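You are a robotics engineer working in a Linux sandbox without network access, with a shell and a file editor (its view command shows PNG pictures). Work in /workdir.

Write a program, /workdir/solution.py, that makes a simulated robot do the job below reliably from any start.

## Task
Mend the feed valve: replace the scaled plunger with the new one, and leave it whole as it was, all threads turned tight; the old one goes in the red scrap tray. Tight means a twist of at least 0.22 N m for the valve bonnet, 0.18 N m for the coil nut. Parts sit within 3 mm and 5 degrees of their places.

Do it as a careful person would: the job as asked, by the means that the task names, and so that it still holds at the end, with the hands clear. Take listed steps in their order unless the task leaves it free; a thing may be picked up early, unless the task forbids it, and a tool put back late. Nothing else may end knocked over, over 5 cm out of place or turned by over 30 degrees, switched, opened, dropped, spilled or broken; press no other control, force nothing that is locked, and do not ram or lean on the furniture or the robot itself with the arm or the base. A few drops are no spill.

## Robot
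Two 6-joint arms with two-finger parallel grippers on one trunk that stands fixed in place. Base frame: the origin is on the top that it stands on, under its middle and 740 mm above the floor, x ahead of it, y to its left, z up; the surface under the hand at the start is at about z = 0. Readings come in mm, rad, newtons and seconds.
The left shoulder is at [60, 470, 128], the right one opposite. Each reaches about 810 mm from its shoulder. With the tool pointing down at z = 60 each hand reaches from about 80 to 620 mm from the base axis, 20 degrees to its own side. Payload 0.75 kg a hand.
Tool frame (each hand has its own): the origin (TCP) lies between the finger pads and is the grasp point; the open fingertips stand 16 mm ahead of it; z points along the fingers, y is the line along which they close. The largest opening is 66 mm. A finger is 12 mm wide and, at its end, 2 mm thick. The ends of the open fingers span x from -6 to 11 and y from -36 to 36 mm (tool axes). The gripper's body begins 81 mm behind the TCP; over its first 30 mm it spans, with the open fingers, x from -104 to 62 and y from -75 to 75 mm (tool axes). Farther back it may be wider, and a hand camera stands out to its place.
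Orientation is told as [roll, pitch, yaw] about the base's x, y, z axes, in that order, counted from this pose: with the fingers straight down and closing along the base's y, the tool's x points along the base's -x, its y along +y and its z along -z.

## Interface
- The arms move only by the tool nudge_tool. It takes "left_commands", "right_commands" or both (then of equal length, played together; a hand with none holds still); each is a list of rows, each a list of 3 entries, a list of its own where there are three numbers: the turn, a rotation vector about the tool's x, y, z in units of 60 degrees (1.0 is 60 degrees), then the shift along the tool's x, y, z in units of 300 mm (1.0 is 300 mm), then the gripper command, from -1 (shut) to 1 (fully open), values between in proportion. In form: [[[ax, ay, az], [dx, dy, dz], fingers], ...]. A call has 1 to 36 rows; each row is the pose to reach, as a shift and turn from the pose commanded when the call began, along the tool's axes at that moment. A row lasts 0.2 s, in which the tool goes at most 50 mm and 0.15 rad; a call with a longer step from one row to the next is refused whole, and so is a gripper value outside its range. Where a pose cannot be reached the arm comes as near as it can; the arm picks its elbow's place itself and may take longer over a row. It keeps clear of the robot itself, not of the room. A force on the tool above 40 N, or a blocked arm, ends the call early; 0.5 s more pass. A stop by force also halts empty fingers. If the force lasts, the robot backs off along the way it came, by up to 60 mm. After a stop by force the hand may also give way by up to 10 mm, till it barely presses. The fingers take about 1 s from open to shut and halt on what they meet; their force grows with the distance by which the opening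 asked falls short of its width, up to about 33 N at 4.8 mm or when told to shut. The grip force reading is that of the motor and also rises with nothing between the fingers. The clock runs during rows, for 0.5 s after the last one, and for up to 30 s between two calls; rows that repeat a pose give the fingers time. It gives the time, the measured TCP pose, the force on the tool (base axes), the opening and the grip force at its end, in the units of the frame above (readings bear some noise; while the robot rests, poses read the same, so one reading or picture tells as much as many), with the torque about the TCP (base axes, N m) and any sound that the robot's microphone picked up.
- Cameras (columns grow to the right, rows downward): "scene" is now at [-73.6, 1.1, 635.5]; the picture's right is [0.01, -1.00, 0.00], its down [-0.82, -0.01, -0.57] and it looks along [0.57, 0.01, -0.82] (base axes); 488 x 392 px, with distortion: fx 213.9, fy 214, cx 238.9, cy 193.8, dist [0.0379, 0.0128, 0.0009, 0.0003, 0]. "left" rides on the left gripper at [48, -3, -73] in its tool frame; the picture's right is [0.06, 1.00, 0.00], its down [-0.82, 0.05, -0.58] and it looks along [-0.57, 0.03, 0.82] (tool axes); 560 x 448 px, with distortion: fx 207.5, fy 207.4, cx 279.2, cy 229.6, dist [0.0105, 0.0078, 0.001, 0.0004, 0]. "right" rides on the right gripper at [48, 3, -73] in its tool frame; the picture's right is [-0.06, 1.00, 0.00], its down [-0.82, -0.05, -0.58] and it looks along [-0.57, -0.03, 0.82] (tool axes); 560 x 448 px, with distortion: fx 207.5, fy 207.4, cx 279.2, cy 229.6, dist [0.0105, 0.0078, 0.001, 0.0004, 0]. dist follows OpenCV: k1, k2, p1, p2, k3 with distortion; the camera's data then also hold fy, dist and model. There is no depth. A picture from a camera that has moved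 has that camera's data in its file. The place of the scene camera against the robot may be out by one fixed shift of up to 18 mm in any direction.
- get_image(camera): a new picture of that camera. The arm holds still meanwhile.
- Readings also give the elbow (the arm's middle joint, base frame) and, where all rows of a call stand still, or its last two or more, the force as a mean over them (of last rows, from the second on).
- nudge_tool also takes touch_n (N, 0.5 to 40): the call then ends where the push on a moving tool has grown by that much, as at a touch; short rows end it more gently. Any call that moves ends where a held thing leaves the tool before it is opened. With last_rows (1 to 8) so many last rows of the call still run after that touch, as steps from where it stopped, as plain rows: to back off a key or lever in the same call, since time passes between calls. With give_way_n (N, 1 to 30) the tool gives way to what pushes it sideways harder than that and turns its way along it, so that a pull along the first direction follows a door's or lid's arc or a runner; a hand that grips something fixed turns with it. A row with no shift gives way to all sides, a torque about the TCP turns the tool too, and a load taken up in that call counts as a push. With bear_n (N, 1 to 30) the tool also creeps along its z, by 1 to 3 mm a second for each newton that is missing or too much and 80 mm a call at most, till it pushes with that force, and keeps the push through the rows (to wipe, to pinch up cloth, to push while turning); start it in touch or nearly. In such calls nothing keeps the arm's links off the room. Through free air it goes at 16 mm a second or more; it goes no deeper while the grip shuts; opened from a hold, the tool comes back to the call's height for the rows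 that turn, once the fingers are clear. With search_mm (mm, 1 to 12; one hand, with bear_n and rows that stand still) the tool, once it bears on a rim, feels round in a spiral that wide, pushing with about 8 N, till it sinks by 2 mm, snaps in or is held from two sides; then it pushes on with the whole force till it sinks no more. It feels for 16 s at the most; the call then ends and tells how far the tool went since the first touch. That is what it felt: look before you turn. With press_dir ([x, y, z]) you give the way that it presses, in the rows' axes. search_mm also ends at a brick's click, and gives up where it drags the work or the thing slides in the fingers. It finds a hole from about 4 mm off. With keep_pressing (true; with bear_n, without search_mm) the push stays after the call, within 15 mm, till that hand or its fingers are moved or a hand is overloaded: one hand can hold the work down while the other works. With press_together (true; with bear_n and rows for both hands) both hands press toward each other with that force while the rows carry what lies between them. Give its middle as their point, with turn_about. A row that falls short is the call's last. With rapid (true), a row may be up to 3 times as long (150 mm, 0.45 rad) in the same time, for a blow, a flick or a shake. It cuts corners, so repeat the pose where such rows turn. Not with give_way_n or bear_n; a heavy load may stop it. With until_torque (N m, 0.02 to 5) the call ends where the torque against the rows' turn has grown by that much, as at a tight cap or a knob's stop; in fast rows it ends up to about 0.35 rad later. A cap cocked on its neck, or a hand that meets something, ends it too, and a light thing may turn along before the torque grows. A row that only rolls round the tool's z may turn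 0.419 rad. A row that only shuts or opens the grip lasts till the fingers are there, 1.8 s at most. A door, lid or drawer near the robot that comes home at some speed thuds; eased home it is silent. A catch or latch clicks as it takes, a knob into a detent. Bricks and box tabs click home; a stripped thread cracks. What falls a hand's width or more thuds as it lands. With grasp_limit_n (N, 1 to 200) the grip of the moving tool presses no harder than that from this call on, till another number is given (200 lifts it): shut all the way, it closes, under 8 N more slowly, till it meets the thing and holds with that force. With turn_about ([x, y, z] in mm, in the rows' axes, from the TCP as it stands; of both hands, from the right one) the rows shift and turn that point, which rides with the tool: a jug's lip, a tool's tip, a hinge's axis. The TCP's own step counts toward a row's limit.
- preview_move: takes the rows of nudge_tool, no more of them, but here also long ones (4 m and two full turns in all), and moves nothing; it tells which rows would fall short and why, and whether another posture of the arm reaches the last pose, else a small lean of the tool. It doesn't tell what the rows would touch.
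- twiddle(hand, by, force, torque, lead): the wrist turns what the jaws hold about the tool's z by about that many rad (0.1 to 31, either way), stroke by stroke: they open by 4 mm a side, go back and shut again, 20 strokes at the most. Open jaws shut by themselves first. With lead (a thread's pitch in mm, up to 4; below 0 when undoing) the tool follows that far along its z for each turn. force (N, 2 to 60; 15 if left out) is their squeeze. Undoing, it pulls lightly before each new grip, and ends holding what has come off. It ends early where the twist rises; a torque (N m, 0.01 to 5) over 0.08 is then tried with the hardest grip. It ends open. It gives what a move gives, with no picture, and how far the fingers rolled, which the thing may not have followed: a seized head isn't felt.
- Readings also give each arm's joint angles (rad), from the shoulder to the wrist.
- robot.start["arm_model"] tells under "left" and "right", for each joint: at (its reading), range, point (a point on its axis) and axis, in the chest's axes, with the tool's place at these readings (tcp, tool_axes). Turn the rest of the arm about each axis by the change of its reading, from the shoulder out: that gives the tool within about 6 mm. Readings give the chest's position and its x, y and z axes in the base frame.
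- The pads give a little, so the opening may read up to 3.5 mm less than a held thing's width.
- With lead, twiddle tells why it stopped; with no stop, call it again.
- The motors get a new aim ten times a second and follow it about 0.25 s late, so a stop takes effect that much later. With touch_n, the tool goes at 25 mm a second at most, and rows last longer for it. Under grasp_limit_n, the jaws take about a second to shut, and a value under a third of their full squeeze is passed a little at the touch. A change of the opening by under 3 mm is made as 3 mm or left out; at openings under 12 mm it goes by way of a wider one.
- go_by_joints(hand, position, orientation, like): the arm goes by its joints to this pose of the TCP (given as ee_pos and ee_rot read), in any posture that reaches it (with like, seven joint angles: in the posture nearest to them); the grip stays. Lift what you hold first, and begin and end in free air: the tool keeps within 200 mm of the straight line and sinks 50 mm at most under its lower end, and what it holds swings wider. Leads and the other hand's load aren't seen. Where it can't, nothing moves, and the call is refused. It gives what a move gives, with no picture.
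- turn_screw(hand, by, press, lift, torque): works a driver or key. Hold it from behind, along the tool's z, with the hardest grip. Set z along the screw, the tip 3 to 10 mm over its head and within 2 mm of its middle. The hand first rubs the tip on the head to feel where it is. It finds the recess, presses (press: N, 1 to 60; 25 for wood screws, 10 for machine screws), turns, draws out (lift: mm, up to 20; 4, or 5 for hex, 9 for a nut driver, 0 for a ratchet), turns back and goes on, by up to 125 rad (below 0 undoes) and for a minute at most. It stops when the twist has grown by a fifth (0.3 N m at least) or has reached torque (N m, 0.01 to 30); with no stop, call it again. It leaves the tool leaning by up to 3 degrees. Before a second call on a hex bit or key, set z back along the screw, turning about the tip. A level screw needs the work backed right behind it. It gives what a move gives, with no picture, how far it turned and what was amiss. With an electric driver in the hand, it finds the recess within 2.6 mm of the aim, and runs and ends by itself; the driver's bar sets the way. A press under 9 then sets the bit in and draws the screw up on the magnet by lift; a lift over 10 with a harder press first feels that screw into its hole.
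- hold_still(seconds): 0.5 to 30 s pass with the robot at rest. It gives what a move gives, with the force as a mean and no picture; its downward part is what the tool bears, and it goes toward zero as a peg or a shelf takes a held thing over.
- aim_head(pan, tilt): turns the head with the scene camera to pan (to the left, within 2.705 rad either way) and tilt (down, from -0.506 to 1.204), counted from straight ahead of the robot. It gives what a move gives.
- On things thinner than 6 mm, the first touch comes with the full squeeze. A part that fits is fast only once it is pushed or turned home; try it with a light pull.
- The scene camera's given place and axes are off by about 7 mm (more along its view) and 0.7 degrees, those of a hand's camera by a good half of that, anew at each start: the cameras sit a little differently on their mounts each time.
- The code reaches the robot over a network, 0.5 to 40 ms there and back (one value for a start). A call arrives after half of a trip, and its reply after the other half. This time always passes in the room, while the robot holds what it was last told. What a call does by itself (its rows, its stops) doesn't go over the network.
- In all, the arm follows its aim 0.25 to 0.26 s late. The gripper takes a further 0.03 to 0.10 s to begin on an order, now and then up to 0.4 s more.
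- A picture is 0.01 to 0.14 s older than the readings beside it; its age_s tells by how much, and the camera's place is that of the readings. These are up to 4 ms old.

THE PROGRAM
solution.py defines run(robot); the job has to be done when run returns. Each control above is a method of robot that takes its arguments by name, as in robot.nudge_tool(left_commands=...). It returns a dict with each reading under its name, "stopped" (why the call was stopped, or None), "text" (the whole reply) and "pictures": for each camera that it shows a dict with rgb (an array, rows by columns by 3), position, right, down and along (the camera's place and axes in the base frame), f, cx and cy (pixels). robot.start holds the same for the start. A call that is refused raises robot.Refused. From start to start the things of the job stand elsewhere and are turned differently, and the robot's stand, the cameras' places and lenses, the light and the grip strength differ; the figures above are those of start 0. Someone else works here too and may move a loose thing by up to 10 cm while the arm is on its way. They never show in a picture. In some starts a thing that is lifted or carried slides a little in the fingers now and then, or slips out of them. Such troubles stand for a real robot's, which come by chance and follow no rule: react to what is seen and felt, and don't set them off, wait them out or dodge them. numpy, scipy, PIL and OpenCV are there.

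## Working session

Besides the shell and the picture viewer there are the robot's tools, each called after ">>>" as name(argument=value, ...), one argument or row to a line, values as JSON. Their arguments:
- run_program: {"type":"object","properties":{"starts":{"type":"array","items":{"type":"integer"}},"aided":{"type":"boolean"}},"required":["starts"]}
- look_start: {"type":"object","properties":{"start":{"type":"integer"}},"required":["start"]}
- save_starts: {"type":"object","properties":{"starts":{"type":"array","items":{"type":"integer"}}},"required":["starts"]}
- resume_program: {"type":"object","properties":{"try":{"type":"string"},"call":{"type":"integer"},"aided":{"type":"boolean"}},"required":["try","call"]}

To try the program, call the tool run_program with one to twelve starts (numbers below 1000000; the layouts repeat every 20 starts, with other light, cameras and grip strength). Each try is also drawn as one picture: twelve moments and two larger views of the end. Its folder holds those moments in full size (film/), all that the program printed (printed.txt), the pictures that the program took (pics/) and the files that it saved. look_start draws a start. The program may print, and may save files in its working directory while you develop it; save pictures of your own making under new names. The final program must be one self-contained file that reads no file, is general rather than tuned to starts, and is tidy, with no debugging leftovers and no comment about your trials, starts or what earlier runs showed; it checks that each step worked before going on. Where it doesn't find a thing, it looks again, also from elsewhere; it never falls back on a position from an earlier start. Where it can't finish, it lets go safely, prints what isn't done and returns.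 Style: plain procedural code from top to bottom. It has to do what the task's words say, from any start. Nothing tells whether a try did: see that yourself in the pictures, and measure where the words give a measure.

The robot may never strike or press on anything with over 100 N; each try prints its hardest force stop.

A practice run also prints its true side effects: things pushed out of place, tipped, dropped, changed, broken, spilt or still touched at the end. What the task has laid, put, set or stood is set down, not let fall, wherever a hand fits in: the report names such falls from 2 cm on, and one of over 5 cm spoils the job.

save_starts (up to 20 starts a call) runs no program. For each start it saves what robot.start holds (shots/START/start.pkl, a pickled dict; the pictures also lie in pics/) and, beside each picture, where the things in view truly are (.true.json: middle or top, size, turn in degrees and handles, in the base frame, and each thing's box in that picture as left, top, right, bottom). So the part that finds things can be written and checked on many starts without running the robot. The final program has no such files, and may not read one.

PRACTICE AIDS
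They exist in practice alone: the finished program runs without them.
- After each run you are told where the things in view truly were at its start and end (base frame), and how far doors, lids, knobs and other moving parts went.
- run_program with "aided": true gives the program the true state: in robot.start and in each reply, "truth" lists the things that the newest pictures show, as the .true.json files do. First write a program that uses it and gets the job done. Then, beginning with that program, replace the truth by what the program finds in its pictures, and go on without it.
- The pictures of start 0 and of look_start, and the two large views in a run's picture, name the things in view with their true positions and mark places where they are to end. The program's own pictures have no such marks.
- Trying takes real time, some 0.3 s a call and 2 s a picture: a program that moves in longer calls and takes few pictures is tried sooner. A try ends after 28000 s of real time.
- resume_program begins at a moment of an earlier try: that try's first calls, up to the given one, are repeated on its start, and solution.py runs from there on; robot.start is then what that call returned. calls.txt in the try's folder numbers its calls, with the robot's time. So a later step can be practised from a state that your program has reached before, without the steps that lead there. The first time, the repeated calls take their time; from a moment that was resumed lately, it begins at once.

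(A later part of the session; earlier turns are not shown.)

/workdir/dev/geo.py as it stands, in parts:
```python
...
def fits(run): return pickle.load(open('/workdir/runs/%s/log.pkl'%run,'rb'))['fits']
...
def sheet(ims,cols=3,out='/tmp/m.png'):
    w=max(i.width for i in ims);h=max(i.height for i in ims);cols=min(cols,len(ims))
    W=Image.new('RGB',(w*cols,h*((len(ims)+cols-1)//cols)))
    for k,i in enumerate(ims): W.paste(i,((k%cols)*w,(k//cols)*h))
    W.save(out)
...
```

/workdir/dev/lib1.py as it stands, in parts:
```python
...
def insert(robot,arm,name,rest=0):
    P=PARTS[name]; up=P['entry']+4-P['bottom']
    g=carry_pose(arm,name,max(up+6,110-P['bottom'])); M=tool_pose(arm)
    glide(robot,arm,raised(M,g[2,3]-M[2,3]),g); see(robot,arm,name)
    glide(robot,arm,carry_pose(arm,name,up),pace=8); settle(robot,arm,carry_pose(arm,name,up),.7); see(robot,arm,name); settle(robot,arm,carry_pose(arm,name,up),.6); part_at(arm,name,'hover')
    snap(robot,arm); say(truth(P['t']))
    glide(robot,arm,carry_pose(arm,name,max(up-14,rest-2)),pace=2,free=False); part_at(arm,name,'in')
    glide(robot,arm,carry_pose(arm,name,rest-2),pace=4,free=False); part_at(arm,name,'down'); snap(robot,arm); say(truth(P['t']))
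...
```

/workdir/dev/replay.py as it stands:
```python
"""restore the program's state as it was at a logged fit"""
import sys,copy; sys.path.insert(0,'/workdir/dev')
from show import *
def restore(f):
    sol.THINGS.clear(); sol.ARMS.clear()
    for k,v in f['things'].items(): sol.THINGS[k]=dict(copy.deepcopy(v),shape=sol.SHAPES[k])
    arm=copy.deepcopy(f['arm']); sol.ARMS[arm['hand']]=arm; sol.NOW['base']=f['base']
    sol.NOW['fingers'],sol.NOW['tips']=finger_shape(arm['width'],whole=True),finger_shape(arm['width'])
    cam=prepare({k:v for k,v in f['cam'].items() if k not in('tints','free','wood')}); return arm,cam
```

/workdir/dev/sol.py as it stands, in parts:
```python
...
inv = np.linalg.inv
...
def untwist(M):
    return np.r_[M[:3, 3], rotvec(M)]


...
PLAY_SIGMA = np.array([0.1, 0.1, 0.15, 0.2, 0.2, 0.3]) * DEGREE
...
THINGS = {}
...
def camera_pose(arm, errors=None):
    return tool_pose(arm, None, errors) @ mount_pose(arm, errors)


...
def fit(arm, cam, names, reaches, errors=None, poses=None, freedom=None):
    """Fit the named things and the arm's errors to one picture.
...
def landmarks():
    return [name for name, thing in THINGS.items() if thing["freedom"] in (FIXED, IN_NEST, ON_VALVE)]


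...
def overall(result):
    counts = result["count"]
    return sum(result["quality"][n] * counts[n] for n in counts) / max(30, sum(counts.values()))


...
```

```bash
cd /workdir && cat runs/036_start18/trace.txt; head -16 runs/034_start18/trace.txt; sed -n '/DROP/,$p' runs/036_start4/trace.txt; python3 - <<'E'
import sys; sys.path.insert(0,'dev')
from geo import *
F=fits('036_start18'); ims=[]
for f in F[:8]:
    im=Image.fromarray(f['cam']['rgb']); d=ImageDraw.Draw(im)
    for k,D in f['dots'].items():
        for u,v,m,w in D: d.point((u,v),fill=(0,255,0) if abs(m)<.8 and w>.5 else (255,0,0))
    im=im.rotate(180); ImageDraw.Draw(im).text((3,3),'%d %s'%(f['n'],{k[:3]:round(v,2) for k,v in f['quality'].items()}),fill=(255,255,0)); ims.append(im)
sheet(ims[:6],3)
E
```

```text
[2] > calibrate r
[4] find_fingertips r = True tip 1.00
[4] take_bearings r = False boa 0.36 bod 0.74 bon 0.35 coi 0.31 was 0.27 nut 0.19
[4] take_bearings r = False boa 0.36 bod 0.74 bon 0.35 coi 0.31 was 0.27 nut 0.19
[6] take_bearings r = False boa 0.18 bod 0.53 bon 0.40 coi 0.51 was 0.33 nut 0.34
[6] take_bearings r = False boa 0.18 bod 0.53 bon 0.40 coi 0.51 was 0.33 nut 0.34
[8] take_bearings r = False boa 0.39 bod 0.51 bon 0.41 coi 0.59 was 0.47 nut 0.21
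[8] take_bearings r = False boa 0.39 bod 0.51 bon 0.41 coi 0.59 was 0.47 nut 0.21
[10] take_bearings r = False boa 0.27 bod 0.11 bon 1.00 coi 0.41 was 0.26 nut 0.29
[10] take_bearings r = False boa 0.27 bod 0.11 bon 1.00 coi 0.41 was 0.26 nut 0.29
[12] take_bearings r = False boa 0.39 bod 0.71 bon 0.09 coi 0.49 was 0.40 nut 0.29
[12] take_bearings r = False boa 0.39 bod 0.71 bon 0.09 coi 0.49 was 0.40 nut 0.29
[14] take_bearings r = True boa 0.29 bod 0.70 bon 0.73 coi 0.80 was 0.40 nut 0.78
[2] > calibrate r
[4] find_fingertips r = True tip 1.00
[4] take_bearings r = True boa 0.42 bod 0.80 bon 0.13 coi 0.35 was 0.32 nut 0.09
[6] take_bearings r = True boa 0.77 bod 0.86 bon 1.00 coi 0.93 was 0.75 nut 0.99
[8] take_bearings r = True boa 0.85 bod 0.78 bon 0.69 coi 0.98 was 0.98 nut 0.86
[10] take_bearings r = True boa 0.78 bod 0.86 bon 0.92 coi 0.87 was 0.75 nut 0.95
[10] > search r new plunger
[12] take_bearings r = True boa 0.82 bod 0.84
[12] spot r new plunger = True boa 0.81 bod 0.85 new 0.52 at [ -29.3 -264.7   12. ] tilt [0. 0.]
[13] > calibrate l
[15] find_fingertips l = True tip 0.97
[15] take_bearings l = True boa 0.88 bod 0.76 bon 0.60 coi 0.87 was 0.85 nut 0.93
[17] take_bearings l = True boa 0.76 bod 0.85 bon 0.80 coi 0.93 was 0.80 nut 0.92
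[19] take_bearings l = True boa 0.86 bod 0.80 bon 0.46 coi 0.94 was 0.95 nut 0.84
[21] take_bearings l = True boa 0.76 bod 0.84 bon 0.90 coi 1.00 was 0.90 nut 0.89
[21] > search l tray
[95] DROP tilt
[96] > find_again l nut
[97] > retrieve l nut
[97] > search l nut
[99] take_bearings l = True boa 0.69 bod 0.77 coi 1.00
[99] make_out l nut = False boa 0.68 bod 0.76 coi 1.00 nut 0.44 k0 yaw -11 mid [ -4.7 224.   20.8] ax [0. 0. 1.]
[99] make_out l nut = False boa 0.69 bod 0.75 coi 1.00 nut 0.41 k0 yaw -11 mid [ -4.7 224.   20.8] ax [0. 0. 1.]
[99] make_out l nut = True boa 0.68 bod 0.74 coi 1.00 nut 0.58 k0 yaw -11 mid [254.  142.2   8.8] ax [ 0. -0.  1.]
[99] > pick_up_fallen l nut
```

View /tmp/m.png

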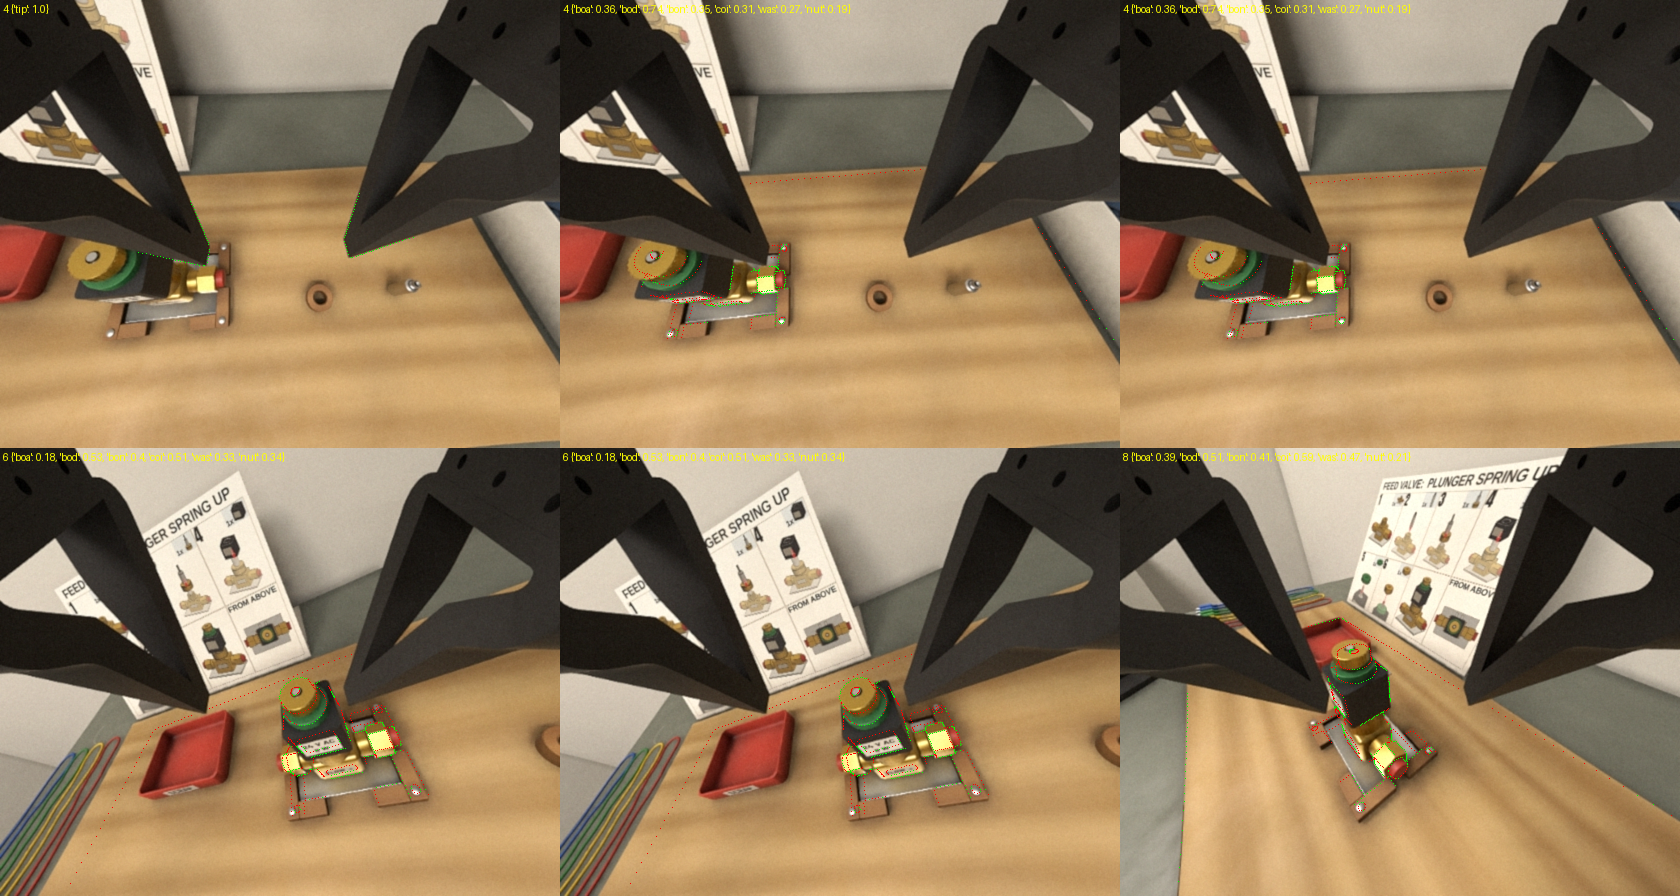

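```bash
cd /workdir && cat > dev/mkacq.py <<'E'
"""collect calibration pictures with the converged camera pose"""
import sys,glob,copy; sys.path.insert(0,'/workdir/dev')
from replay import *
out=[]; seen=set()
for d in sorted(glob.glob('/workdir/runs/0[23]*'),reverse=True):
    r=d.split('/')[-1]; st=int(r.split('start')[1])
    if st in seen or r=='036_start18' or r<'025': continue
    try: F=fits(r)
    except Exception: continue
    seen.add(st)
    for hand in ('right','left'):
        G=[f for f in F if f['hand']==hand and f['n']<26 and 'nut' in f['quality'] and 'board' in f['quality']]
        ns=sorted({f['n'] for f in G})[:4]
        if len(ns)<4: continue
        first=[f for f in G if f['n']==ns[0]][0]; last=[f for f in G if f['n']==ns[-1]][-1]
        for n in ns:
            f=copy.deepcopy([f for f in G if f['n']==n][0]); arm,cam=restore(f)
            for k in sol.THINGS: sol.THINGS[k]['pose']=np.eye(4) if k not in('tray','new plunger') else sol.THINGS[k]['pose']; f['things'][k]['pose']=sol.THINGS[k]['pose']
            arm['errors']=last['errors']; arm['cover']=last['arm']['cover']+np.diag(np.r_[np.zeros(18),PLAY_SIGMA**2,np.zeros(6)])
            res=sol.fit(arm,cam,sol.landmarks(),(3,2,1.5,1,1)); true=sol.camera_pose(arm,res['errors'])
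            f['arm']['errors']=first['arm']['errors']; f['arm']['cover']=first['arm']['cover']; f['true']=true; f['tag']='%s %s %d'%(r,hand[0],ns.index(n)); f['best']=sol.overall(res)
            g=sol.camera_pose(arm,first['arm']['errors']); e=untwist(inv(true)@g)
            f.pop('dots'); out.append(f)
            if n==ns[0]: print(f['tag'],'q %.2f'%f['best'],(g[:3,3]-true[:3,3]).round(0),np.degrees(e[3:]).round(1),'base',last['errors'][:2].round(0),np.degrees(last['errors'][5]).round(1))
pickle.dump(out,open('/tmp/acq.pkl','wb'))
E
python3 dev/mkacq.py
```

```text
036_start5 r 0 q 0.86 [11.  2. -4.] [-2.5 -2.1 -0.7] base [-8. -2.] -0.6
036_start5 l 0 q 0.83 [ 6. -8. -3.] [-1.7 -0.5 -1. ] base [-3.  3.] 0.2
036_start4 r 0 q 0.86 [-17.  -1.   1.] [ 0.9  1.4 -3.8] base [10. -3.] 0.5
036_start4 l 0 q 0.72 [-17.  10.   2.] [ 1.1 -0.7  1.4] base [12. -7.] -0.3
034_start9 r 0 q 0.82 [ 2.  2. -1.] [-1.4 -0.2  1.6] base [-1.  1.] -0.2
034_start9 l 0 q 0.84 [ 3. -8. -8.] [-4.4  3.3  1.6] base [-3.  7.] 0.6
034_start23 r 0 q 0.81 [  5. -11.  -1.] [-0.9 -2.2  1.7] base [-4. 11.] -0.6
034_start23 l 0 q 0.86 [ 8. -8.  8.] [ 4.   0.8 -2.2] base [-14.   8.] 0.3
034_start22 r 0 q 0.79 [  2. -12.   6.] [ 5.6 -1.   0.8] base [-7.  5.] -0.1
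034_start22 l 0 q 0.84 [-10.  -6.  -3.] [-2.6  0.5  2.2] base [7. 4.] -0.1
034_start21 r 0 q 0.74 [6. 1. 3.] [1.3 1.7 0.2] base [-7. -1.] -0.2
034_start21 l 0 q 0.72 [3. 4. 2.] [ 2.2 -1.7 -1.2] base [-2. -6.] 0.1
034_start20 r 0 q 0.85 [-9.  0.  5.] [3.6 0.1 2.7] base [5. 1.] 0.4
034_start20 l 0 q 0.85 [-14.   6.   3.] [ 1.6 -1.5 -1.1] base [10. -9.] -0.3
034_start19 r 0 q 0.86 [18.  4.  5.] [ 2.7 -0.2  4.2] base [-16.  -2.] -0.3
034_start19 l 0 q 0.78 [16.  3. -3.] [-1.7 -0.1  2.2] base [-11.   1.] 0.6
034_start18 r 0 q 0.60 [-27. -13.   1.] [ 0.1  2.2 -1.2] base [20. 14.] 0.8
034_start18 l 0 q 0.83 [-24. -11.  -1.] [-0.6 -1.3  4.6] base [16. 13.] -0.7
034_start17 r 0 q 0.79 [-29.  -2.  -1.] [-0.4 -2.  -1.2] base [20.  4.] 0.5
034_start17 l 0 q 0.84 [-32.  -5.  -3.] [-1.4  0.4  1.4] base [21. -4.] -0.9
034_start16 r 0 q 0.87 [14.  4. -2.] [-0.8 -0.9  3.1] base [-8. -0.] -0.3
034_start16 l 0 q 0.90 [17. -0.  5.] [ 2.9 -2.3 -3.1] base [-13.  -2.] 0.2
033_start6 r 0 q 0.70 [-5. 11. -2.] [ 0.1 -1.2 -1.2] base [  4. -11.] 0.4
033_start6 l 0 q 0.87 [-8. 12.  1.] [ 0.9 -1.7  0.8] base [  7. -13.] -0.0
030_start15 r 0 q 0.81 [-18. -25.  -0.] [ 0.2 -1.2  0. ] base [15. 26.] -0.1
030_start15 l 0 q 0.92 [-16. -17.   6.] [ 4.1 -4.2  2.4] base [ 8. 18.] -0.8
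030_start14 r 0 q 0.81 [-15.  -6.  -4.] [-1.2  1.2 -0.4] base [16. 10.] 0.3
030_start14 l 0 q 0.76 [-13.  -6.   0.] [ 0.8 -2.3  0.1] base [10.  2.] -0.5
030_start13 r 0 q 0.81 [20.  4. -4.] [-2.   1.7 -3. ] base [-15.  -7.] -0.5
030_start13 l 0 q 0.81 [21.  3. -0.] [-0.1 -1.2 -0.9] base [-15.  -1.] 0.4
030_start12 r 0 q 0.83 [0. 3. 3.] [ 2.2 -0.6  2.8] base [-3. -1.] 0.0
030_start12 l 0 q 0.76 [2. 8. 2.] [ 2.6 -0.1 -1.2] base [-3. -7.] 0.2
030_start11 r 0 q 0.83 [ -4. -20.  -3.] [-2.4 -3.1  1.7] base [ 7. 21.] -0.5
030_start11 l 0 q 0.85 [ -3. -28.  -2.] [-1.3 -0.2 -0.5] base [-1. 24.] -0.3
027_start3 r 0 q 0.73 [-8. -5.  0.] [-0.8 -2.5  1.6] base [5. 6.] -0.1
027_start3 l 0 q 0.83 [-4. -2.  7.] [ 4.2  0.6 -2.4] base [-2.  1.] -0.1
027_start10 r 0 q 0.80 [-24. -11.  -3.] [-0.5  1.3 -4.7] base [16. 10.] 0.1
027_start10 l 0 q 0.85 [-26. -10.  -0.] [-0.3  0.7 -1.8] base [18.  4.] -0.6
026_start8 r 0 q 0.89 [ 2. -2.  3.] [2.7 0.1 0.9] base [-6.  0.] -0.1
026_start8 l 0 q 0.87 [5. 9. 8.] [ 4.7  1.  -2.9] base [-6. -5.] 0.2
026_start7 r 0 q 0.77 [-21.  -7.  -1.] [ 0.  -4.7  1.1] base [15.  8.] -0.0
026_start7 l 0 q 0.86 [-22.  -0.   8.] [ 4.4 -1.9 -1.6] base [12. -1.] -0.8
026_start2 r 0 q 0.87 [-17.  13.   7.] [ 5.6 -0.9  1.1] base [  4. -15.] 0.6
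026_start2 l 0 q 0.85 [-28.  18.  -4.] [-2.4  0.4  1.9] base [ 19. -22.] 0.0
026_start1 r 0 q 0.76 [-13.  14.   4.] [1.4 1.6 0. ] base [  9. -11.] 0.6
026_start1 l 0 q 0.72 [-14.  18.   1.] [ 1.9 -1.9 -1. ] base [ 13. -20.] -0.2
```

```bash
cd /workdir && wc -l src/*.py && cat mk.sh && cat src/10_math.py src/20_shapes.py
```

```text
   62 src/10_math.py
  167 src/20_shapes.py
  147 src/30_vision.py
  117 src/40_arm.py
  214 src/50_look.py
  201 src/55_find.py
  229 src/60_move.py
  321 src/70_handle.py
  332 src/80_job.py
 1790 total
#!/bin/bash
cd /workdir; if [ -n "$1" ]; then cat src/*.py dev/hook.py dev/trace.py "$@" > solution.py; else cat src/*.py > solution.py; fi; python3 -m py_compile solution.py; cat src/*.py > dev/sol.py
import math

import cv2
import numpy as np
from scipy.spatial.transform import Rotation

inv = np.linalg.inv
norm = np.linalg.norm


# ---------------------------------------------------------------- frames

def rot(v):
    return cv2.Rodrigues(np.asarray(v, float))[0]


def rotvec(R):
    return Rotation.from_matrix(R[:3, :3]).as_rotvec()


def frame(p=(0, 0, 0), R=np.eye(3)):
    M = np.eye(4)
    M[:3, :3], M[:3, 3] = R, p
    return M


def twist(d):
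    return frame(d[:3], rot(d[3:]))


def untwist(M):
    return np.r_[M[:3, 3], rotvec(M)]


def apply(M, P):
    return np.asarray(P, float) @ M[:3, :3].T + M[:3, 3]


def upright(x, y, z, yaw=0.0):
    return frame((x, y, z), rot((0, 0, yaw)))


def raised(M, dz):
    return frame((0, 0, dz)) @ M


def yaw_of(M):
    return math.atan2(-M[0, 1], M[1, 1])


def wrap(a):
    return (a + math.pi) % (2 * math.pi) - math.pi


DOWN = np.diag([-1.0, 1.0, -1.0])


def pointing(yaw=0.0, lean=0.0):
    """Tool axes for fingers that point down, leaning forward by `lean`."""
    return rot((0, 0, yaw)) @ rot((0, -lean, 0)) @ DOWN


# ---------------------------------------------------------------- shapes
# A shape is a list of convex solids. Each solid keeps its faces (to hide what
# lies behind it) and points along its edges (to be matched with a picture).
# Edge letters: t = top rim, b = bottom rim, v = sides.

def prism(foot, z0, z1, top=None, at=np.eye(4), edges="tbv", creases="", fillet=0.0,
          side_fillet=None, step=2.0, counts=None, name=""):
    n = len(foot)
    lo = np.c_[foot, np.full(n, z0)]
    hi = np.c_[foot if top is None else top, np.full(n, z1)]
    side = np.cross(np.roll(lo, -1, 0) - lo, hi - lo)
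    side /= norm(side, axis=1)[:, None]
    normals = np.vstack([side, (0, 0, -1), (0, 0, 1)])
    offsets = np.r_[(side * lo).sum(1), -z0, z1]
    side_fillet = fillet if side_fillet is None else side_fillet
    rows, made = [], []
    for i in range(n):
        j = (i + 1) % n
        for kind, a, b, other, radius in (("t", hi[i], hi[j], normals[-1], fillet),
                                          ("b", lo[i], lo[j], normals[-2], fillet),
                                          ("v", lo[i], hi[i], side[i - 1], side_fillet)):
            if kind not in edges:
                continue
            length = norm(b - a)
            count = counts[len(made)] if counts else max(1, round(length / step))
            made.append(count)
            span = 1 - min(0.5, 2 * (max(fillet, side_fillet) + 0.8) / length) if n < 9 else 1
            core = (a + b) / 2 - (side[i] + other) / (1 + side[i] @ other) * radius
            for u in ((np.arange(count) + 0.5) / count - 0.5) * span:
                rows.append(np.r_[core + u * (b - a), (b - a) / length, side[i], other,
                                  radius, kind in creases, "tbv".index(kind)])
    E = np.array(rows).reshape(-1, 15)
    E[:, :3] = apply(at, E[:, :3])
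    for c in (3, 6, 9):
        E[:, c:c + 3] = E[:, c:c + 3] @ at[:3, :3].T
    normals = normals @ at[:3, :3].T
    return dict(nrm=normals, off=offsets + normals @ at[:3, 3], E=E, corners=apply(at, np.vstack([lo, hi])), cnt=made, name=name)


def oblong(x0, x1, y0, y1):
    (x0, x1), (y0, y1) = sorted((x0, x1)), sorted((y0, y1))
    return np.array([(x0, y0), (x1, y0), (x1, y1), (x0, y1)], float)


def polygon(radius, sides, phase=0.0):
    a = np.arange(sides) * 2 * math.pi / sides + phase
    return np.c_[np.cos(a), np.sin(a)] * radius


def box(x0, x1, y0, y1, z0, z1, **options):
    return prism(oblong(x0, x1, y0, y1), z0, z1, **options)


def rod(radius, z0, z1, sides=32, top_radius=None, phase=0.0, **options):
    top = None if top_radius is None else polygon(top_radius, sides, phase)
    return prism(polygon(radius, sides, phase), min(z0, z1), max(z0, z1), top=top,
                 side_fillet=0.0, **options)


def board_shape():
    solids = [box(-170, 170, -420, 420, 0, 12, edges="t", step=10, fillet=2.2, name="board")]
    for a in (-1, 1):
        for b in (-1, 1):
            solids += [box(a * 7.7, a * 50, b * 50.5, b * 64.8, 12, 20.5, edges="t", step=4, name="cleat"),
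                       box(a * 35.7, a * 50, b * 23, b * 50.5, 12, 20.5, edges="t", step=4, name="cleat2"),
                       rod(3.5, 19.5, 22.5, 12, at=frame((a * 42.8, b * 57.7, 0)), edges="t", creases="t", name="screw")]
    return solids + [rod(14.9, 12, 26.8, at=frame((-30, -170, 0)), edges="")]


def body_shape():
    ports = frame((0, 0, 37.4), rot((-math.pi / 2, 0, 0)))
    solids = [box(-34.9, 34.9, -49.8, 49.8, 12, 15.4, edges="t", step=4, name="plate"),
              box(-20, 20, -23.8, 23.8, 15.4, 53.6, step=3, fillet=5.3, name="block"),
              box(-20.1, -19, -15.3, 15.3, 28.7, 42, creases="tbv", step=3, name="flow"),
              rod(20.5, 53, 58, edges=""), rod(14.8, 58, 73.5, edges="tv", creases="t"), hole(9.0, 73.5)]
    for b in (-1, 1):
        solids += [rod(15.7, b * 36.4, b * 53.9, 6, phase=math.pi / 6, at=ports, creases="v", name="hex"),
                   rod(9.1, b * 53.9, b * 61.8, 24, at=ports, name="cap"),
                   rod(12.2, b * 23.8, b * 36.4, 24, at=ports, edges="v", name="neck")]
    return solids


def finger_shape(opening, whole=False):
    """The two fingertips in the tool frame, or the whole fingers with a margin."""
    z, k, m = (-62, 2.6, 1.2) if whole else (-14, 1.0, 0.0)
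    solids = []
    for b in (-1, 1):
        y = opening / 2
        tip = oblong(-1 - m, 8.6 + m, b * (y - m / 2), b * (y + 2.5 + m))
        root = oblong(-1 - 5.1 * k - m, 8.6 + 6.7 * k + m, b * (y - m / 2), b * (y + 2.5 + 10.6 * k + 3 * m))
        solids.append(prism(root, z, 16 + m, top=tip, edges="" if whole else "tv", step=1.5, name="tip"))
    return solids


def hole(radius, z):
    return rod(radius, z - 0.1, z + 0.1, 20, edges="t", creases="t")


def plunger_shape():
    return [rod(5.2, 58.5, 60.7, 24, top_radius=6.9, edges="b"), rod(6.9, 60.7, 100, 24, creases="t"),
            rod(6.9, 100, 101.5, 24, top_radius=5.5, edges="t", creases="t"), rod(3.8, 101.5, 109.2, 16, edges="tv")]


# Each part's frame is that of the board when the part is in its place.
SHAPES = {
    "board": board_shape(),
    "body": body_shape(),
    "bonnet": [rod(21.2, 58, 78.8, 48, edges="tv"), rod(9.95, 78.8, 118, edges="v", step=3),
               rod(9.95, 118, 120.6, top_radius=8, edges="t"), rod(3.9, 120.6, 143.7, 20, edges="tv", creases="t")],
    "coil": [box(-22.1, 22.1, -21.9, 21.9, 78.6, 121.8, fillet=0.5, side_fillet=4.6),
             box(-22.2, -21, -15.4, 15.4, 88.2, 111.5, creases="tbv", step=3)],
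    "washer": [rod(17.95, 121.8, 129.4, 48, fillet=0.5)],
    "nut": [rod(14.15, 133.4, 143.5, 40, fillet=0.5), hole(4.1, 143.5),
            rod(7.8, 130.3, 133.4, 24, creases="tb"), rod(4.5, 130.2, 130.4, 20, edges="b", creases="b")],
    "old plunger": plunger_shape(),
    "new plunger": plunger_shape(),
    "tray": [box(-50, 50, -65, 65, 12, 16, edges="")]
            + [box(b * 47, b * 50, -65, 65, 16, 40, edges="") for b in (-1, 1)]
            + [box(-50, 50, b * 62, b * 65, 16, 40, edges="") for b in (-1, 1)],
}

# bottom: its lowest point; grip: the height of the TCP that holds it; entry: the top of what it goes
# onto or into; rests: how high its middle is when it stands, lies on its side, is upside down.
# Threaded parts have their thread's travel (mm) and turn (rad), and the twist that is tight (N m).
PLUNGER = dict(bottom=58.5, width=14, grip=99, entry=74, rests=(26.5, 6.9), colour="steel")
PARTS = {
    "nut": dict(bottom=129.7, width=28.3, grip=149, entry=145, rests=(8.8, 14.15, 5.0), colour="brass",
                travel=7.8, turn=39.0, tight=0.18),
    "washer": dict(bottom=121.8, width=36, grip=138.8, entry=145, rests=(3.8,), colour="green"),
    "coil": dict(bottom=78.6, width=44, grip=103, entry=145, rests=(21.6,), colour="black"),
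    "bonnet": dict(bottom=58, width=43, grip=79, entry=111, rests=(10.4, 21.2), colour="brass",
                   travel=6.0, turn=18.8, tight=0.22),
    "old plunger": PLUNGER,
    "new plunger": PLUNGER,
}
PAD_MIDDLE = 3.8
# Rings that tell a standing part: colour, height, inner and outer radius, weight.
PLUNGER_MARKS = [("steel", 102, 0, 6, 1), ("steel", 102, 10, 15, -1), ("brass", 70, 0, 25, -2)]
MARKS = {
    "nut": [("brass", 143.5, 6, 12.5, 1), ("brass", 143.5, 17, 22, -1)],
    "washer": [("green", 129.4, 7, 16, 1), ("green", 129.4, 20, 25, -1)],
    "coil": [("black", 121.8, 12, 20, 1), ("black", 121.8, 33, 38, -1)],
    "bonnet": [("brass", 78.8, 13, 19.5, 0.7), ("steel", 120.6, 0, 8, 0.5), ("brass", 78.8, 27, 32, -0.7)],
    "old plunger": PLUNGER_MARKS,
    "new plunger": PLUNGER_MARKS,
}
BOARD_TOP, TRAY_FLOOR = 12.0, 16.0


def middle_of(name):
    return np.array([0, 0, PARTS[name]["bottom"] + PARTS[name]["rests"][0]])


def quarters(pose):
    """By how many quarter turns a pose is tipped over."""
    return round(math.acos(np.clip(pose[2, 2], -1, 1)) / (math.pi / 2))


def rest_frame(name, tipped):
    """A part's pose over its foot when it rests, tipped forward by so many quarter turns."""
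    return frame((0, 0, PARTS[name]["rests"][tipped]), rot((0, tipped * math.pi / 2, 0))) @ frame(-middle_of(name))


def resting(name, xy, yaw=0.0, floor=BOARD_TOP, tipped=0):
    return upright(*xy, floor, yaw) @ rest_frame(name, tipped)
```

```bash
cd /workdir && cat src/30_vision.py src/40_arm.py
```

```text
# ---------------------------------------------------------------- pictures

def prepare(picture):
    """Add brightness and two colour differences, in which edges are sought."""
    cam = dict(picture)
    x = 20 * np.sqrt(cv2.GaussianBlur(cam["rgb"].astype(np.float32), (0, 0), 0.6) + 8)
    cam["tones"] = np.dstack([x.mean(2), 1.6 * (x[..., 0] - x[..., 1]), 1.3 * (x[..., 1] - x[..., 2])])
    cam["size"] = np.array(cam["rgb"].shape[1::-1])
    return cam


def given_pose(cam):
    axes = np.array([cam["right"], cam["down"], cam["along"]]).T
    return frame(cam["position"], Rotation.from_matrix(axes).as_matrix())


def project(cam, P):
    z = np.maximum(P[..., 2], 1.0)
    x, y = P[..., 0] / z, P[..., 1] / z
    r2 = np.minimum(x * x + y * y, 4)
    k1, k2, p1, p2, k3 = cam["dist"]
    g = 1 + r2 * (k1 + r2 * (k2 + r2 * k3))
    return np.stack([(x * g + 2 * p1 * x * y + p2 * (r2 + 2 * x * x)) * cam["f"] + cam["cx"],
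                     (y * g + p1 * (r2 + 2 * y * y) + 2 * p2 * x * y) * cam["fy"] + cam["cy"]], -1)


def entry(solid, eye, rays):
    """How far along each ray from the eye it enters the solid (inf: it misses)."""
    slope = rays @ solid["nrm"].T
    slope[np.abs(slope) < 1e-9] = 1e-9
    t = (solid["off"] - 0.05 - solid["nrm"] @ eye) / slope
    first = np.where(slope < 0, t, -np.inf).max(1)
    last = np.where(slope > 0, t, np.inf).min(1)
    return np.where((first < last) & (last > 0), first, np.inf)


def outline(cam, shape, M, others=()):
    """Edge points of a shape at pose M (camera frame) that nothing hides.

    Columns: point, direction along the edge, outward direction, solid."""
    eye = inv(M)[:3, 3]
    found = []
    for i, solid in enumerate(shape):
        E = solid["E"]
        a = ((eye - E[:, :3]) * E[:, 6:9]).sum(1)
        b = ((eye - E[:, :3]) * E[:, 9:12]).sum(1)
        rim = a * b < 0
        k = np.nonzero(rim | ((a > 0) & (b > 0) & (E[:, 13] > 0)))[0]
        out = E[k, 6:9] * np.where(rim, abs(b), 1)[k, None] + E[k, 9:12] * np.where(rim, abs(a), 1)[k, None]
        out /= norm(out, axis=1)[:, None]
        found.append(np.c_[E[k, :3] + out * E[k, 12:13], E[k, 3:6], out, np.full(len(k), i), k, rim[k], E[k, 14]])
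    O = np.vstack(found)
    P = apply(M, O[:, :3])
    uv = project(cam, P)
    inside = (P[:, 2] > 15) & ((uv > 5) & (uv < cam["size"] - 6)).all(1)
    O, P = O[inside], P[inside]
    seen = np.ones(len(O), bool)
    limit = 1 - 0.4 / norm(P, axis=1)
    for solids, pose in [(shape, M), *others]:
        back = inv(pose)
        rays = P @ back[:3, :3].T
        for i, solid in enumerate(solids):
            hidden = entry(solid, back[:3, 3], rays) < limit
            seen &= ~(hidden & (O[:, 9] != i)) if pose is M else ~hidden
    return O[seen]


def across(cam, M, O):
    """Pixels of edge points, and unit vectors across their edges (outward)."""
    P = apply(M, O[:, :3])
    uv = project(cam, P)
    t = project(cam, P + 0.3 * O[:, 3:6] @ M[:3, :3].T) - uv
    n = t[:, ::-1] * (-1, 1) / (norm(t, axis=1)[:, None] + 1e-9)
    out = project(cam, P + 0.3 * O[:, 6:9] @ M[:3, :3].T) - uv
    return uv, n * np.where((out * n).sum(1) < 0, -1, 1)[:, None]


def match_edges(cam, M, O, reach):
    """For each edge point the picture's edge within about `reach` pixels, and its weight."""
    uv, n = across(cam, M, O)
    half = math.ceil(2.5 * reach) + 1.5
    s = np.arange(-half, half + 0.1, 0.5)
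    profile = 0
    for k in (-1, 0, 1):
        g = (uv[:, None] + s[None, :, None] * n[:, None] + k * (n[:, ::-1] * (1, -1))[:, None]).astype(np.float32)
        profile += cv2.remap(cam["tones"], g[..., 0], g[..., 1], cv2.INTER_CUBIC,
                             borderMode=cv2.BORDER_REPLICATE) / 3
    m, s = norm(profile[:, 2:] - profile[:, :-2], axis=2), s[1:-1]
    peak = (m[:, 1:-1] >= m[:, :-2]) & (m[:, 1:-1] > m[:, 2:])
    merit = np.sqrt(m[:, 1:-1]) * peak * np.exp(-0.5 * (s[1:-1] / (1.3 * reach)) ** 2)
    i, k = np.arange(len(O)), merit.argmax(1) + 1
    a, b, c = m[i, k - 1], m[i, k], m[i, k + 1]
    weight = np.clip((b - 3) / 9, 0, 1) * peak.any(1)
    shift = np.where(weight > 0, s[k] + 0.25 * (a - c) / np.minimum(a - 2 * b + c, -1e-6), 0)
    return uv + shift[:, None] * n, n, weight


def edge_maps(cam):
    """Edge strength of the picture for eight directions."""
    if "maps" not in cam:
        tones = cv2.GaussianBlur(cam["tones"], (0, 0), 0.8)
        gx, gy = cv2.Sobel(tones, -1, 1, 0) / 8, cv2.Sobel(tones, -1, 0, 1) / 8
        total = np.sqrt((gx * gx + gy * gy).sum(2)) + 1e-3
        maps = []
        for a in np.arange(8) * math.pi / 8:
            m = np.minimum(total / 10, 1) * (norm(gx * math.cos(a) + gy * math.sin(a), axis=2) / total) ** 6
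            m = cv2.GaussianBlur(cv2.dilate(m, np.ones((3, 3))), (0, 0), 1.2)
            maps.append(m - 0.7 * cv2.blur(m, (21, 21)))
        cam["maps"] = np.array(maps)
    return cam["maps"]


def likeliest(cam, M, O, poses, count, apart=4.0):
    """Of many poses near M, the few distinct ones whose edges best lie on the picture's."""
    O = O[::max(1, len(O) // 160)]
    maps = edge_maps(cam)
    n = across(cam, M, O)[1]
    way = np.round(np.arctan2(n[:, 1], n[:, 0]) / (math.pi / 8)).astype(int) % 8
    scores, marks = [], []
    for k in range(0, len(poses), 400):
        some = poses[k:k + 400]
        uv = project(cam, O[:, :3] @ some[:, :3, :3].transpose(0, 2, 1) + some[:, None, :3, 3])
        u = np.clip(np.round(uv).astype(int), 0, cam["size"] - 1)
        scores.append((maps[way, u[..., 1], u[..., 0]] * (abs(u - uv) < 1).all(2)).mean(1))
        marks.append(uv[:, ::max(1, len(O) // 8)])
    scores, marks = np.concatenate(scores), np.concatenate(marks)
    best = []
    for _ in range(count):
        i = scores.argmax()
        best.append(poses[i])
        scores[norm(marks - marks[i], axis=2).mean(1) < apart] = -9
    return best


def grid(x=(0,), y=(0,), z=(0,), rx=(0,), ry=(0,), rz=(0,)):
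    """All small moves with these shifts (mm) and turns (degrees)."""
    g = np.array(np.meshgrid(x, y, z, rx, ry, rz), float).reshape(6, -1).T
    moves = np.tile(np.eye(4), (len(g), 1, 1))
    moves[:, :3, 3] = g[:, :3]
    moves[:, :3, :3] = Rotation.from_rotvec(np.radians(g[:, 3:])).as_matrix()
    return moves


def spread(half, step):
    return np.arange(-round(half / step), round(half / step) + 1) * step


# ---------------------------------------------------------------- arm model
# The joint readings are off by some degrees, so each arm carries a vector of
# errors that every picture of its camera refines.

JOINTS = [0, 1, 3, 4, 5, 6]
BASE, OFFSET, SAG, PLAY, MOUNT = slice(0, 6), slice(6, 12), slice(12, 18), slice(18, 24), slice(24, 30)
DEGREE = math.pi / 180
PLAY_SIGMA = np.array([0.1, 0.1, 0.15, 0.2, 0.2, 0.3]) * DEGREE
ERROR_SIGMA = np.r_[15, 15, 1, 0.002, 0.002, 0.02,
                    np.array([2, 1, 1.5, 3.5, 2, 3.5]) * DEGREE,
                    np.array([0.01, 0.7, 1.5, 1.5, 1.5, 0.01]) * DEGREE,
                    PLAY_SIGMA, 3, 3, 3, np.full(3, 0.3 * DEGREE)]

ARMS = {}
THINGS = {}
NOW = {}


def read_pose(reply, hand):
    R = Rotation.from_euler("xyz", reply[hand + "_ee_rot"]).as_matrix()
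    return frame(reply[hand + "_ee_pos"], R @ DOWN)


def note(reply):
    NOW["reply"] = reply
    for hand, arm in ARMS.items():
        arm["q"] = np.array(reply[hand + "_joint angles"])[JOINTS] * arm["signs"]
        arm["width"] = reply[hand + "_grip_width"]
    return reply


def set_up_arm(start, hand):
    """Take over the arm's model, with the wrist's roll counted about the tool's z."""
    model, chest = start["arm_model"][hand], np.array(start["chest position"])
    axes = np.array(model["axis"])[JOINTS]
    signs = np.r_[np.ones(5), np.sign(axes[5] @ model["tool_axes"][2])]
    ARMS[hand] = dict(
        hand=hand, signs=signs, zero=np.array(model["at"])[JOINTS] * signs,
        axes=axes * (signs / norm(axes, axis=1))[:, None],
        points=np.array(model["point"])[JOINTS] + chest, limits=np.array(model["range"])[JOINTS],
        tool=frame(model["tcp"] + chest, Rotation.from_matrix(np.array(model["tool_axes"]).T).as_matrix()),
        mount=inv(read_pose(start, hand)) @ given_pose(start["pictures"][hand]),
        errors=np.zeros(30), cover=np.diag(ERROR_SIGMA ** 2), lead=np.zeros((2, 6)), grip=1.0, holds=None,
        looked_from=np.zeros(6))


def forward(arm, q):
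    """Tool pose and Jacobian of the ideal arm in the base frame."""
    M, axes, points = np.eye(4), [], []
    for axis, point, angle in zip(arm["axes"], arm["points"], q - arm["zero"]):
        axes.append(M[:3, :3] @ axis)
        points.append(apply(M, point))
        R = rot(axis * angle)
        M = M @ frame(point - R @ point, R)
    M = M @ arm["tool"]
    return M, np.vstack([np.cross(axes, M[:3, 3] - np.array(points)).T, np.array(axes).T])


def gravity_load(arm, q):
    M, J = forward(arm, q)
    return (J[3:].T @ np.cross(M[:3, 2], (0, 0, 100)) - J[2]) / 500


def tool_pose(arm, q=None, errors=None):
    """Where the tool truly is, in the board's frame, at these joint readings."""
    q = arm["q"] if q is None else q
    e = arm["errors"] if errors is None else errors
    true_q = q + e[OFFSET] + e[PLAY] + e[SAG] * gravity_load(arm, q)
    return twist(e[BASE]) @ NOW["base"] @ forward(arm, true_q)[0]


def mount_pose(arm, errors=None):
    return arm["mount"] @ twist((arm["errors"] if errors is None else errors)[MOUNT])


def camera_pose(arm, errors=None):
    return tool_pose(arm, None, errors) @ mount_pose(arm, errors)


def true_jacobian(arm, q):
    J, R = forward(arm, q + arm["errors"][OFFSET])[1], NOW["base"][:3, :3]
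    return np.vstack([R @ J[:3], R @ J[3:]])


def shoulder(arm):
    return apply(twist(arm["errors"][BASE]) @ NOW["base"], arm["points"][1])


def reaching(arm, p):
    """The direction from the shoulder to a point, and the least lean of the tool that reaches it with ease."""
    d = np.asarray(p, float) - shoulder(arm)
    lean = 0.0
    while lean < 1.2 and math.hypot(norm(d[:2]) - 200 * math.sin(lean), d[2] + 200 * math.cos(lean)) > 572:
        lean += 0.02
    return math.atan2(d[1], d[0]), lean


def hovering(arm, p, yaw=0.0):
    """A tool pose at this point, as nearly upright as the arm's reach allows."""
    outward, lean = reaching(arm, p)
    return frame(p, pointing(outward, lean) @ rot((0, 0, outward - yaw)))


def joints_for(arm, goal, q):
    """Joint readings at which the tool is truly at the goal, or None."""
    low, high = arm["limits"].T + np.outer((1, -1), (0.03, 0.03, 0.12, 0.03, 0.03, 0.03))
    for _ in range(40):
        M = tool_pose(arm, q)
        miss = np.r_[goal[:3, 3] - M[:3, 3], 200 * rotvec(goal[:3, :3] @ M[:3, :3].T)]
        if abs(miss).max() < 0.02:
            return q
        J = true_jacobian(arm, q) * np.array([[1], [1], [1], [200], [200], [200]])
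        step = np.linalg.solve(J.T @ J + 4 * np.eye(6), J.T @ miss)
        q = np.clip(q + step * min(1, 0.4 / abs(step).max()), low, high)
    return None
```

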